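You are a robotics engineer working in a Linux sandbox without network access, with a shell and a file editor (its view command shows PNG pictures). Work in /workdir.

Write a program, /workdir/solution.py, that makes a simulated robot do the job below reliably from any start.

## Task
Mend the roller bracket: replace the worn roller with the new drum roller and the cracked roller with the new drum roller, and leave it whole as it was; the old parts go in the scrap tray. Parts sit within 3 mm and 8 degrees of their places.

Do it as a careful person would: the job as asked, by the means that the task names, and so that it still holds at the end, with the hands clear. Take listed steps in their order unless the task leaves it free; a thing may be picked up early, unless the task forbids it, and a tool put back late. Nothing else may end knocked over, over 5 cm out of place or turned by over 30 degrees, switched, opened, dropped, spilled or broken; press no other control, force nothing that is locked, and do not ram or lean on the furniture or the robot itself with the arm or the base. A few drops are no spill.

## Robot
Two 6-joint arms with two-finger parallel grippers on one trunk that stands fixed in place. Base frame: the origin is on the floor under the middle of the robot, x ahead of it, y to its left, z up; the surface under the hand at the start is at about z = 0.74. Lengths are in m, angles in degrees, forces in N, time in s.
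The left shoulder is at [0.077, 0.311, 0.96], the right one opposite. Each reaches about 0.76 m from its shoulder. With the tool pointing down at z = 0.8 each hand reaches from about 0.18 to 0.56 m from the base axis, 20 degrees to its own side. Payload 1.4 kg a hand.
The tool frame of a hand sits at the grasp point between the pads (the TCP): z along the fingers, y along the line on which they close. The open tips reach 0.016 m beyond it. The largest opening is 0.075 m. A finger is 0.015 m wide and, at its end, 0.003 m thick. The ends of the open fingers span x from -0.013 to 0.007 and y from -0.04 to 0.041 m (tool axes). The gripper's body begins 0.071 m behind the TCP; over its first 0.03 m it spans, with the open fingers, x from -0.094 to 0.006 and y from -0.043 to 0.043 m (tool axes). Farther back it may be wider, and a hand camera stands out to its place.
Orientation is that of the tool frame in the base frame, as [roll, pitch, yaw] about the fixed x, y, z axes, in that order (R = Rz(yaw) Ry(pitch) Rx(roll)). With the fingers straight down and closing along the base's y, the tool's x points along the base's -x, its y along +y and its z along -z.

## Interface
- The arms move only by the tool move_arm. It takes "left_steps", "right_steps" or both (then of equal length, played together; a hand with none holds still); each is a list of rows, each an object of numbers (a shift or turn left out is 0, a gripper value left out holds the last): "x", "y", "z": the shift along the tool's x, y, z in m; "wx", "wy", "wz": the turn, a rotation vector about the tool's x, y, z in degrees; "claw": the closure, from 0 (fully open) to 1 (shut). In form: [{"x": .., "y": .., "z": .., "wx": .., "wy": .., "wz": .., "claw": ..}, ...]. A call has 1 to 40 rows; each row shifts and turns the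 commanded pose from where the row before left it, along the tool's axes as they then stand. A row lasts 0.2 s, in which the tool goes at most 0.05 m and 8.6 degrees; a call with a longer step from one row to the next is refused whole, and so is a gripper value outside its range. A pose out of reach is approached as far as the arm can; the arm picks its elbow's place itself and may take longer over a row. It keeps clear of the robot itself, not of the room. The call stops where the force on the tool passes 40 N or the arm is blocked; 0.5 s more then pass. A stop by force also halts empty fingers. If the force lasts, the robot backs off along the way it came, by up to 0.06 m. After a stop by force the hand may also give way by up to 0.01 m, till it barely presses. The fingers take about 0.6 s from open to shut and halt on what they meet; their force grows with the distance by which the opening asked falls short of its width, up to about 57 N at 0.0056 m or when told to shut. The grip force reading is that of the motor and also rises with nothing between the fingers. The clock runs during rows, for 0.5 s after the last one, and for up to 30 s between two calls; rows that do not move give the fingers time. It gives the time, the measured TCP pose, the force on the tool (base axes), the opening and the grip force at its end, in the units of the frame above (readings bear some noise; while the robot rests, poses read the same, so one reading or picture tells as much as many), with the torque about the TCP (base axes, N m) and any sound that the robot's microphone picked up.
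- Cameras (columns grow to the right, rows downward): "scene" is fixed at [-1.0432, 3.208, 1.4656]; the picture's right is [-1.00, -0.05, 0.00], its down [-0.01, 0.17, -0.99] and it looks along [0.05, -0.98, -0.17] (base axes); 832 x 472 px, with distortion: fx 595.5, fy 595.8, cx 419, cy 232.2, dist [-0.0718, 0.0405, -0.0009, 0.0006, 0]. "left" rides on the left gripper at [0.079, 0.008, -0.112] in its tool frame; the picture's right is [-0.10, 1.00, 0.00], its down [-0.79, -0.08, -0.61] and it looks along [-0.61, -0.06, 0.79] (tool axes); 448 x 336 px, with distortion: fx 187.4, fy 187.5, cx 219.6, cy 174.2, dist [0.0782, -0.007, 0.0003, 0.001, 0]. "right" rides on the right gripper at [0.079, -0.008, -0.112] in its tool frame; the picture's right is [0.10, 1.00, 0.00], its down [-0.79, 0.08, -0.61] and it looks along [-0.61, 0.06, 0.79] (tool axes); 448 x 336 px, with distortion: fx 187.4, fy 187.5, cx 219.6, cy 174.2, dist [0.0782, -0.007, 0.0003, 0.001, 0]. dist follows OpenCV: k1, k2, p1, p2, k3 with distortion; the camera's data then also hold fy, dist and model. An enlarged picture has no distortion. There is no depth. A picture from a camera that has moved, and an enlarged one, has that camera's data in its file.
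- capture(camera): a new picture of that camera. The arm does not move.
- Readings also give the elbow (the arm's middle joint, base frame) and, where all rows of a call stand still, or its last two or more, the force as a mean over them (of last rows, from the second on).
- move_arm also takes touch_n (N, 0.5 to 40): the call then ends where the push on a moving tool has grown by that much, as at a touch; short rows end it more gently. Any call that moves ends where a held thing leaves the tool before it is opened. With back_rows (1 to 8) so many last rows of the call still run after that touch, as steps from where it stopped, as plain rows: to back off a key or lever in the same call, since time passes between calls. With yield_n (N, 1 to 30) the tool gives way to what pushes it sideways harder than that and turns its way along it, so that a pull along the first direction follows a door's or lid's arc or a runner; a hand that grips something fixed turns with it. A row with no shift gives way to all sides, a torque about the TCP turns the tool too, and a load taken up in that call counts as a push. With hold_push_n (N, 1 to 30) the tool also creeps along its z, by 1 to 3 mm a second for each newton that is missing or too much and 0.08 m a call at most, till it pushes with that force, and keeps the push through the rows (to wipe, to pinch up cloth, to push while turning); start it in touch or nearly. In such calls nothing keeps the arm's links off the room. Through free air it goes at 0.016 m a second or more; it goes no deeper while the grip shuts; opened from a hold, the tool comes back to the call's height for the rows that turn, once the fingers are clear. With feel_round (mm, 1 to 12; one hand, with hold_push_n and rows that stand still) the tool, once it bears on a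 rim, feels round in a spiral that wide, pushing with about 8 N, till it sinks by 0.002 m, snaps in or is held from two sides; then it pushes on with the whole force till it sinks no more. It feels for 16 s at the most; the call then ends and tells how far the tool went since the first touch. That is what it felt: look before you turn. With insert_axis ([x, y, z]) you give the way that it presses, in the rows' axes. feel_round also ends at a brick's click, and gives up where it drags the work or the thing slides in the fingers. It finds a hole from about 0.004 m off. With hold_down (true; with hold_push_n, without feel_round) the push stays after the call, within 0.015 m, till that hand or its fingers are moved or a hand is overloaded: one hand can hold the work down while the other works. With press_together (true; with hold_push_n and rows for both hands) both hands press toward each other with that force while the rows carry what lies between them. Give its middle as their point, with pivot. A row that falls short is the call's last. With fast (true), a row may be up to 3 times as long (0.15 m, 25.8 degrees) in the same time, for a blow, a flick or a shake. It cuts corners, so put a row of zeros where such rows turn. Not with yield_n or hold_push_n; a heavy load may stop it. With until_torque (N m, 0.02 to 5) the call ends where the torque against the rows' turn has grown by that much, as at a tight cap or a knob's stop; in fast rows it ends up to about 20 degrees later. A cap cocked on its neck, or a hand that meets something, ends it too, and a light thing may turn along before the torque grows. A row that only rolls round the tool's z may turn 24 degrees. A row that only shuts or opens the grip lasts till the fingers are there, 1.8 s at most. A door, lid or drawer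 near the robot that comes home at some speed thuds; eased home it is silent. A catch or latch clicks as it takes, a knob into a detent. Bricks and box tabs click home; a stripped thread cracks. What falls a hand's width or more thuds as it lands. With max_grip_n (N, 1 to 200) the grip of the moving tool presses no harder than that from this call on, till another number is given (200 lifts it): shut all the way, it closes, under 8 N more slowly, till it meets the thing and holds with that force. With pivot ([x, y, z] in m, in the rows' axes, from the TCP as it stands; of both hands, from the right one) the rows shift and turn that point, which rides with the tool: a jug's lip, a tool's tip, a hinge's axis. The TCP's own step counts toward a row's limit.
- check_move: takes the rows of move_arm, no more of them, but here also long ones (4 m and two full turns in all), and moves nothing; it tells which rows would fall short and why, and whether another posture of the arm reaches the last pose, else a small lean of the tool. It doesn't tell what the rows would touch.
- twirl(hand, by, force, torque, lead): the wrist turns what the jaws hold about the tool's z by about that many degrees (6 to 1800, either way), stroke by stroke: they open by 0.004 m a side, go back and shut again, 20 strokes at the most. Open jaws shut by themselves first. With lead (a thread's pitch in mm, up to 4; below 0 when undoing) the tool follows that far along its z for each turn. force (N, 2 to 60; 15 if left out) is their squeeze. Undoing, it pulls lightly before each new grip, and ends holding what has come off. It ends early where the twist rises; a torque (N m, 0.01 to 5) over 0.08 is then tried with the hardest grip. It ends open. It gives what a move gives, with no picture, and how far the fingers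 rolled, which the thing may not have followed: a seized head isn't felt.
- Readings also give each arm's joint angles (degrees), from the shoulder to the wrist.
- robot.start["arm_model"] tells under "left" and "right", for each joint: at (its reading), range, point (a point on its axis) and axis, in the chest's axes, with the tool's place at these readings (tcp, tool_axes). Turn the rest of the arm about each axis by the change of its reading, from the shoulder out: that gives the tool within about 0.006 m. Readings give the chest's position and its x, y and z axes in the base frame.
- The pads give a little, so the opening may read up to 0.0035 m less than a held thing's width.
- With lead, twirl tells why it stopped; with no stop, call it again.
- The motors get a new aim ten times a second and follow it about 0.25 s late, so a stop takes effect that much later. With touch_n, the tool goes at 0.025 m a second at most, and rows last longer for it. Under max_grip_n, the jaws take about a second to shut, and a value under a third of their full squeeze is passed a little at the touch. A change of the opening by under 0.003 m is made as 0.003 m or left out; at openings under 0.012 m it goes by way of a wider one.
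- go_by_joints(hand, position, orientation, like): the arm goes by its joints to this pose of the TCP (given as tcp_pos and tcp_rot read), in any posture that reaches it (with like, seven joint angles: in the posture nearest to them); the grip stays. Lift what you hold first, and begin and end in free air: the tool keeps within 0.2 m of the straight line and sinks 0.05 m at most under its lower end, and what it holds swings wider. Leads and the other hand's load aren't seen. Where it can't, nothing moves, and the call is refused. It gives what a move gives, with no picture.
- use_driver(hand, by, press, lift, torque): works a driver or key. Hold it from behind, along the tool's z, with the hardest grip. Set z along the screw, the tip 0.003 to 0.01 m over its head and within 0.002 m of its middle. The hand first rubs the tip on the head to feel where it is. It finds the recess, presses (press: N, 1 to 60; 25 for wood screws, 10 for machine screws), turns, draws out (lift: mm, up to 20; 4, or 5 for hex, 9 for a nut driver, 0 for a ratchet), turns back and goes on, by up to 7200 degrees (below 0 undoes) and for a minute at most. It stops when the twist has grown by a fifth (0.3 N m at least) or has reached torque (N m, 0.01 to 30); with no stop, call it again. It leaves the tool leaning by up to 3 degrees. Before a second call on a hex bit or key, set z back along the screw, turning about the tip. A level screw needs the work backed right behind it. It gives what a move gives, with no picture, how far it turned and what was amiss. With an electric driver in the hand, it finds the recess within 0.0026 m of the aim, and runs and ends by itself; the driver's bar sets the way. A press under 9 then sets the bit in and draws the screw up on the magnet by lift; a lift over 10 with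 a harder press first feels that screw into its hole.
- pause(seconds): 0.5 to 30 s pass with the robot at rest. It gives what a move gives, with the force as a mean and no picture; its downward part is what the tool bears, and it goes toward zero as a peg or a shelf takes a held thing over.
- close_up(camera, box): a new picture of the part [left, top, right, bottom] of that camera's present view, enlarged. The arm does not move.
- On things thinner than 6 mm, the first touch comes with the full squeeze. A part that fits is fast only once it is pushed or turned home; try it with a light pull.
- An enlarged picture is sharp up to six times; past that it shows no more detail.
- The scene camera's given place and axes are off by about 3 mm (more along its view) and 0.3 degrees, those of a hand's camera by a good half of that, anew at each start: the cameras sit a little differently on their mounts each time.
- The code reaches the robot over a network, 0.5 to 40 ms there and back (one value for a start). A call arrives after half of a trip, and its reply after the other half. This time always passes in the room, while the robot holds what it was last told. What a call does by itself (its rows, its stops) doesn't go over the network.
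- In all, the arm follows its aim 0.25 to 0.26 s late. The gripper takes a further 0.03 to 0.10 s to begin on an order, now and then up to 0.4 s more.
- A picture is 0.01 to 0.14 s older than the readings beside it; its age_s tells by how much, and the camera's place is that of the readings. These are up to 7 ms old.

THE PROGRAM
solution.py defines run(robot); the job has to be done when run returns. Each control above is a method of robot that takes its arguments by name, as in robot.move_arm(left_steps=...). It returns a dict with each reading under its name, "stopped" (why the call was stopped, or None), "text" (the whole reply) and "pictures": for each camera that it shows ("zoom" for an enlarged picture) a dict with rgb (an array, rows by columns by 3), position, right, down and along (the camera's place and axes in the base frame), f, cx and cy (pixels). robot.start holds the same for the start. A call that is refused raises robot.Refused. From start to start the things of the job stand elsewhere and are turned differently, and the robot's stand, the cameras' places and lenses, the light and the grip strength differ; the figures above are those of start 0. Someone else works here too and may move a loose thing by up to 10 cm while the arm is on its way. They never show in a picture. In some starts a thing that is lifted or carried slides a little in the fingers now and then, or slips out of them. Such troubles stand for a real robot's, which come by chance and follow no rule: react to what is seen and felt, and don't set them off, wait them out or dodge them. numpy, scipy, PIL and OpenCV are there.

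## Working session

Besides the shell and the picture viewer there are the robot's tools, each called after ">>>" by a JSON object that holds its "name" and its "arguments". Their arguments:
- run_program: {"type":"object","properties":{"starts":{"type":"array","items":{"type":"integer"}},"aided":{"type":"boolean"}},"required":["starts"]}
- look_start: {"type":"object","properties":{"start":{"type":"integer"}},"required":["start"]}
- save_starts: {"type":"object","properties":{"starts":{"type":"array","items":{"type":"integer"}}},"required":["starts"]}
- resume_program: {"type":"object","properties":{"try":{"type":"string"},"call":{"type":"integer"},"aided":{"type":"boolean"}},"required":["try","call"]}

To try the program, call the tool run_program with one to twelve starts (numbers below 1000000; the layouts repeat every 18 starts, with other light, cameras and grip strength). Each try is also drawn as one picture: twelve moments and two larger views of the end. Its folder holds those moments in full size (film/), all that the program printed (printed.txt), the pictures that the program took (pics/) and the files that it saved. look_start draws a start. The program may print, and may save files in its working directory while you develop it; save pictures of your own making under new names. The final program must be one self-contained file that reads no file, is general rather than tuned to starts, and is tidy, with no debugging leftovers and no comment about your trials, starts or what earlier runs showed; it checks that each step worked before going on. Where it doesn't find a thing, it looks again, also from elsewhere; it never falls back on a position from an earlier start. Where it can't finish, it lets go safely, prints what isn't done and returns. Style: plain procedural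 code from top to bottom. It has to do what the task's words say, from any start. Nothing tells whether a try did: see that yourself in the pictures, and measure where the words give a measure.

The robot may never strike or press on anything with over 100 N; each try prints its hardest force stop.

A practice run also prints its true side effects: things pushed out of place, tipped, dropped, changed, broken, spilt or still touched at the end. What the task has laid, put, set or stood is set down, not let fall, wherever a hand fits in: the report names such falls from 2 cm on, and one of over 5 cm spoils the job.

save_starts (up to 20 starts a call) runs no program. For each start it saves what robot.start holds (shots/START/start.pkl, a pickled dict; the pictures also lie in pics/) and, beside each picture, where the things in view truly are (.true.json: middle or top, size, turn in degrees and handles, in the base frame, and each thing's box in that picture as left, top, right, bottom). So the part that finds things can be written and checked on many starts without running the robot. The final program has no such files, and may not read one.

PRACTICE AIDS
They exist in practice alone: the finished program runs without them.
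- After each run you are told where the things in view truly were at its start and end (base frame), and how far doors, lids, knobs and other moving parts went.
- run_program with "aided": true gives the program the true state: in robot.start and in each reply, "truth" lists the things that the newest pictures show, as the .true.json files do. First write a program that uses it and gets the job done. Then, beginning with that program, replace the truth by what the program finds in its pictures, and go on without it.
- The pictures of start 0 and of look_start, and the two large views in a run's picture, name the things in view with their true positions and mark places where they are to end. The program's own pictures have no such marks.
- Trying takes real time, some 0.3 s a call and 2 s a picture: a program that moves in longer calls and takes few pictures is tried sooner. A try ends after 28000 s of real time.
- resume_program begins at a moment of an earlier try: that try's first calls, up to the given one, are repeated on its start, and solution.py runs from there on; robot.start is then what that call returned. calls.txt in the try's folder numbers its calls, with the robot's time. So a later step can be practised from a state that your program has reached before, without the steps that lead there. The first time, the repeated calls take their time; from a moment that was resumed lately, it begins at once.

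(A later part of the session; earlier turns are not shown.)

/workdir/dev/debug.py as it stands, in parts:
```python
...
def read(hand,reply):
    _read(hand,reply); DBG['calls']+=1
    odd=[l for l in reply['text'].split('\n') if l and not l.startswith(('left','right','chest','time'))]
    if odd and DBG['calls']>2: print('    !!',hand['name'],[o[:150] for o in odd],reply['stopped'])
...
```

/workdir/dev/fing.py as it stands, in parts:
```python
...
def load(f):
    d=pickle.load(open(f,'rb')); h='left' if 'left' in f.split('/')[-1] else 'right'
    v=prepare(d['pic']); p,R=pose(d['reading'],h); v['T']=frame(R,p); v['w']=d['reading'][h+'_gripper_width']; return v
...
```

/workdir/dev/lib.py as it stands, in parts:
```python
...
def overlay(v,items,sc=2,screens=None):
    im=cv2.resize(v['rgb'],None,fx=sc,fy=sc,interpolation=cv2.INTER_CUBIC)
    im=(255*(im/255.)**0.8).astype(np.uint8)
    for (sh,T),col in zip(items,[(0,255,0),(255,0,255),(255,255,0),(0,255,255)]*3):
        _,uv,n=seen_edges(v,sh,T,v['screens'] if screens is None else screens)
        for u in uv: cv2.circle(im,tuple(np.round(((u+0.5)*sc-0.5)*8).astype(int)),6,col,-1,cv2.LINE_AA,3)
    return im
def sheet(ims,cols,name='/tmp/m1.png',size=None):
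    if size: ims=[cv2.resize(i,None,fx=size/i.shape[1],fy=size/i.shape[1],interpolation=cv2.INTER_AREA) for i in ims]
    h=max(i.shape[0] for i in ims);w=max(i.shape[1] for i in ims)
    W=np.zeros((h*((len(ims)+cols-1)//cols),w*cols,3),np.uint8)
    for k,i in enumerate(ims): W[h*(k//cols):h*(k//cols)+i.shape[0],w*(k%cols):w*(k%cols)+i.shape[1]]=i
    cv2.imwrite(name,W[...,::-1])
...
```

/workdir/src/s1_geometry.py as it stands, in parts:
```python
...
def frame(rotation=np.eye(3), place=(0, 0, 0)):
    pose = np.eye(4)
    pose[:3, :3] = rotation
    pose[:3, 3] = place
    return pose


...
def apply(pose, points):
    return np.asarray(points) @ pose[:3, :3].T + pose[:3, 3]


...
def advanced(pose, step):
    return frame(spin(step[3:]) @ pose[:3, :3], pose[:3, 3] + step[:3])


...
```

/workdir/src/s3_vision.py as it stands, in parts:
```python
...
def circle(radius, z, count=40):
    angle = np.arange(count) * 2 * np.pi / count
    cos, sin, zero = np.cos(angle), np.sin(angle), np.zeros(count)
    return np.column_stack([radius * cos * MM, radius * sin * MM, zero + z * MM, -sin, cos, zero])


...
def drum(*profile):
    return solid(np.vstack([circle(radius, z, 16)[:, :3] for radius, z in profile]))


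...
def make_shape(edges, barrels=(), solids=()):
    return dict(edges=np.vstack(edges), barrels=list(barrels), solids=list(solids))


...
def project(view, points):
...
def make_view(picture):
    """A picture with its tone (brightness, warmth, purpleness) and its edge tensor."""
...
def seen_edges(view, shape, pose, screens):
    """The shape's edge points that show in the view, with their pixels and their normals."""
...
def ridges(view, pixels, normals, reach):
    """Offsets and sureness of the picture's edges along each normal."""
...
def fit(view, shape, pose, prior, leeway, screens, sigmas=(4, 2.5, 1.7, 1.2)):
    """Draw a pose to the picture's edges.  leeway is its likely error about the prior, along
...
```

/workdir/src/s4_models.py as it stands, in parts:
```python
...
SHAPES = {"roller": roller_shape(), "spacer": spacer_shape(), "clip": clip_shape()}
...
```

View /tmp/m.png

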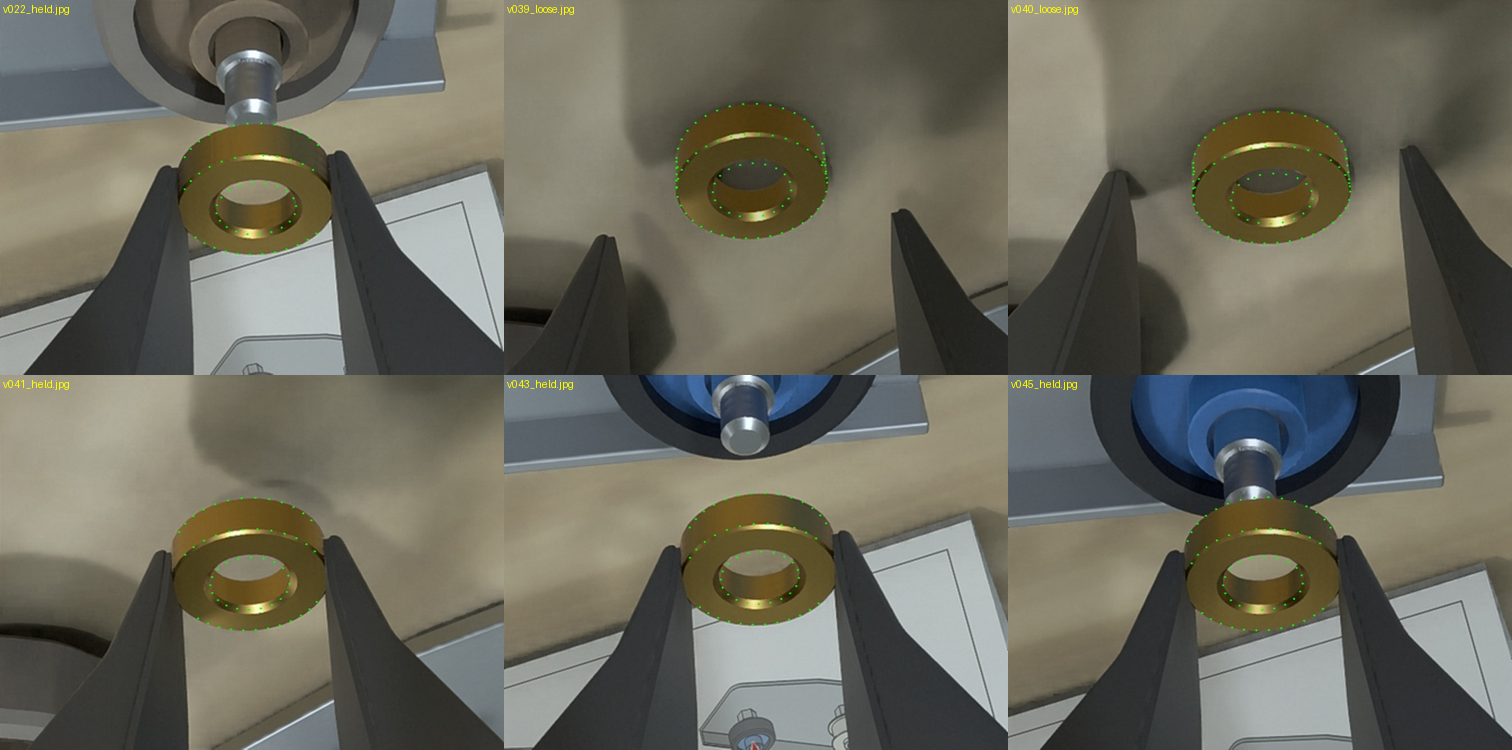

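```bash
cd /workdir; python3 - <<'E'
import json,glob
for t in json.load(open(glob.glob('shots/0/pics/*right.true.json')[0]))[:14] if isinstance(json.load(open(glob.glob('shots/0/pics/*right.true.json')[0])),list) else json.load(open(glob.glob('shots/0/pics/*right.true.json')[0]))['things'][:14]: print(t['name'],t.get('size'),t.get('foot_top_z'))
E
cat > /tmp/a.py <<'E'
exec(open('dev/lib.py').read())
def own_pose(C):
    e0=SHAPES['spacer']['edges'][:,:3]; e1=apply(C['pose'],C['shape']['edges'][:,:3])
    Rm=Rotation.align_vectors(e1-e1.mean(0),e0-e0.mean(0))[0].as_matrix()
    return frame(Rm,e1.mean(0)-Rm@e0.mean(0))
def mk(p):
    a,lo,h,r1,r2,d,h2=p
    return make_shape([circle(a,lo,40),circle(a,h,40),circle(r1,7,20),circle(r2,d,20)],[],[drum((12.3,0),(12.3,5.5))])
V=[]
for f in ['v022_held','v038_loose','v039_loose','v040_loose','v041_held','v043_held','v045_held']:
    C=pickle.load(open('runs/014_start0/'+f+'.pkl','rb')); v=make_view(C['view']); V.append([v,own_pose(C),C['screens'],own_pose(C)])
p=np.array([12.3,0.3,6.5,7.2,6.3,6,1])
for it in range(6):
    sh=mk(p); data=[]
    for e in V:
        v,P,scr,P0=e
        P,s=fit(v,sh,P,P0,(5,5,5,.7,.7,.1),scr,(2,1.5,1.2)); e[1]=P
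        pts,px,n=seen_edges(v,sh,P,scr)
        loc=apply(inv(P),pts); idx=np.argmin(norm(loc[:,None]-sh['edges'][None,:,:3],axis=2),1)
        off,sure=ridges(v,px,n,3); k=(sure*np.exp(-.5*(off/2)**2)).argmax(1); o=off[np.arange(len(k)),k]; w=sure[np.arange(len(k)),k]
        data.append((v,P,idx,px+n*o[:,None],n,w,s))
    def R(x):
        q=np.r_[12.3,x[:6]]; E=mk(q)['edges'][:,:3]; out=[(x[5:6]-1)]
        for i,(v,P,idx,t,n,w,s) in enumerate(data):
            st=x[6+6*i:12+6*i]; out+= [((project(v,apply(advanced(P,st*[1e-3,1e-3,1e-3,.017,.017,.017]),E[idx]))-t)*n).sum(1)*np.sqrt(w), st[3:]*2.0]
        return np.concatenate(out)
    r=least_squares(R,np.r_[p[1:],np.zeros(6*len(V))],loss='soft_l1',f_scale=0.5); p=np.r_[12.3,r.x[:6]]
    print(p,np.sqrt(np.mean(r.fun**2)),np.mean([d[-1] for d in data]))
for v,P,scr,P0 in V:
    ray=P0[:3,3]-v['frame'][:3,3]; print(round((P[:3,3]-P0[:3,3])@ray/norm(ray)*1000,1),np.degrees(P[:2,2]),apply(inv(v['tool']),P[:3,3])*1000)
sheet([overlay(v,[(mk(p),P)],3,scr)[250:750,420:920] for v,P,scr,_ in (V[0],V[2],V[3],V[4],V[5],V[6])],3)
E
python3 /tmp/a.py
```

```text
roller bracket [0.34, 0.125, 0.074] [0.74, 0.814]
drum roller [0.058, 0.058, 0.034] [0.744, 0.778]
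brass spacer [0.025, 0.024, 0.007] [0.795, 0.802]
idler pulley [0.05, 0.048, 0.034] [0.761, 0.795]
brass spacer [0.025, 0.024, 0.007] [0.795, 0.802]
drum roller [0.058, 0.058, 0.034] [0.744, 0.778]
brass spacer [0.025, 0.024, 0.007] [0.795, 0.802]
roller clip [0.031, 0.027, 0.009] [0.803, 0.812]
roller clip [0.031, 0.027, 0.009] [0.803, 0.812]
roller clip [0.031, 0.027, 0.009] [0.803, 0.812]
worn roller [0.058, 0.058, 0.034] [0.761, 0.795]
cracked roller [0.058, 0.058, 0.034] [0.761, 0.795]
scrap [0.142, 0.202] None
scrap tray [0.15, 0.21, 0.03] [0.74, 0.77]
[12.3   0.44  6.53  7.28  6.3   5.95  1.  ] 0.5474936259854946 0.8523510577960591
[12.3   0.44  6.53  7.27  6.31  5.95  1.  ] 0.544419114537804 0.8664607652039191
[12.3   0.44  6.53  7.27  6.31  5.95  1.  ] 0.5438256042159052 0.8664072916186927
[12.3   0.44  6.53  7.27  6.31  5.95  1.  ] 0.5440046387506247 0.8664503716377009
[12.3   0.44  6.53  7.27  6.31  5.95  1.  ] 0.5444287792639595 0.8664108744356254
[12.3   0.44  6.53  7.27  6.31  5.95  1.  ] 0.5440425268386605 0.8663916395568941
-2.9 [-0.39  0.06] [ 0.05  0.08 17.07]
-2.0 [0.08 0.33] [15.54  0.72 53.14]
-1.1 [-0.01  0.77] [ 7.55  0.39 29.78]
-1.3 [0.14 0.55] [ 2.18  1.71 16.79]
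-3.1 [-0.44  1.93] [ 0.63  0.05 18.67]
-4.9 [0.41 0.04] [ 1.28  0.2  18.5 ]
-3.3 [ 1.21 -0.52] [ 1.99  0.31 18.62]
```

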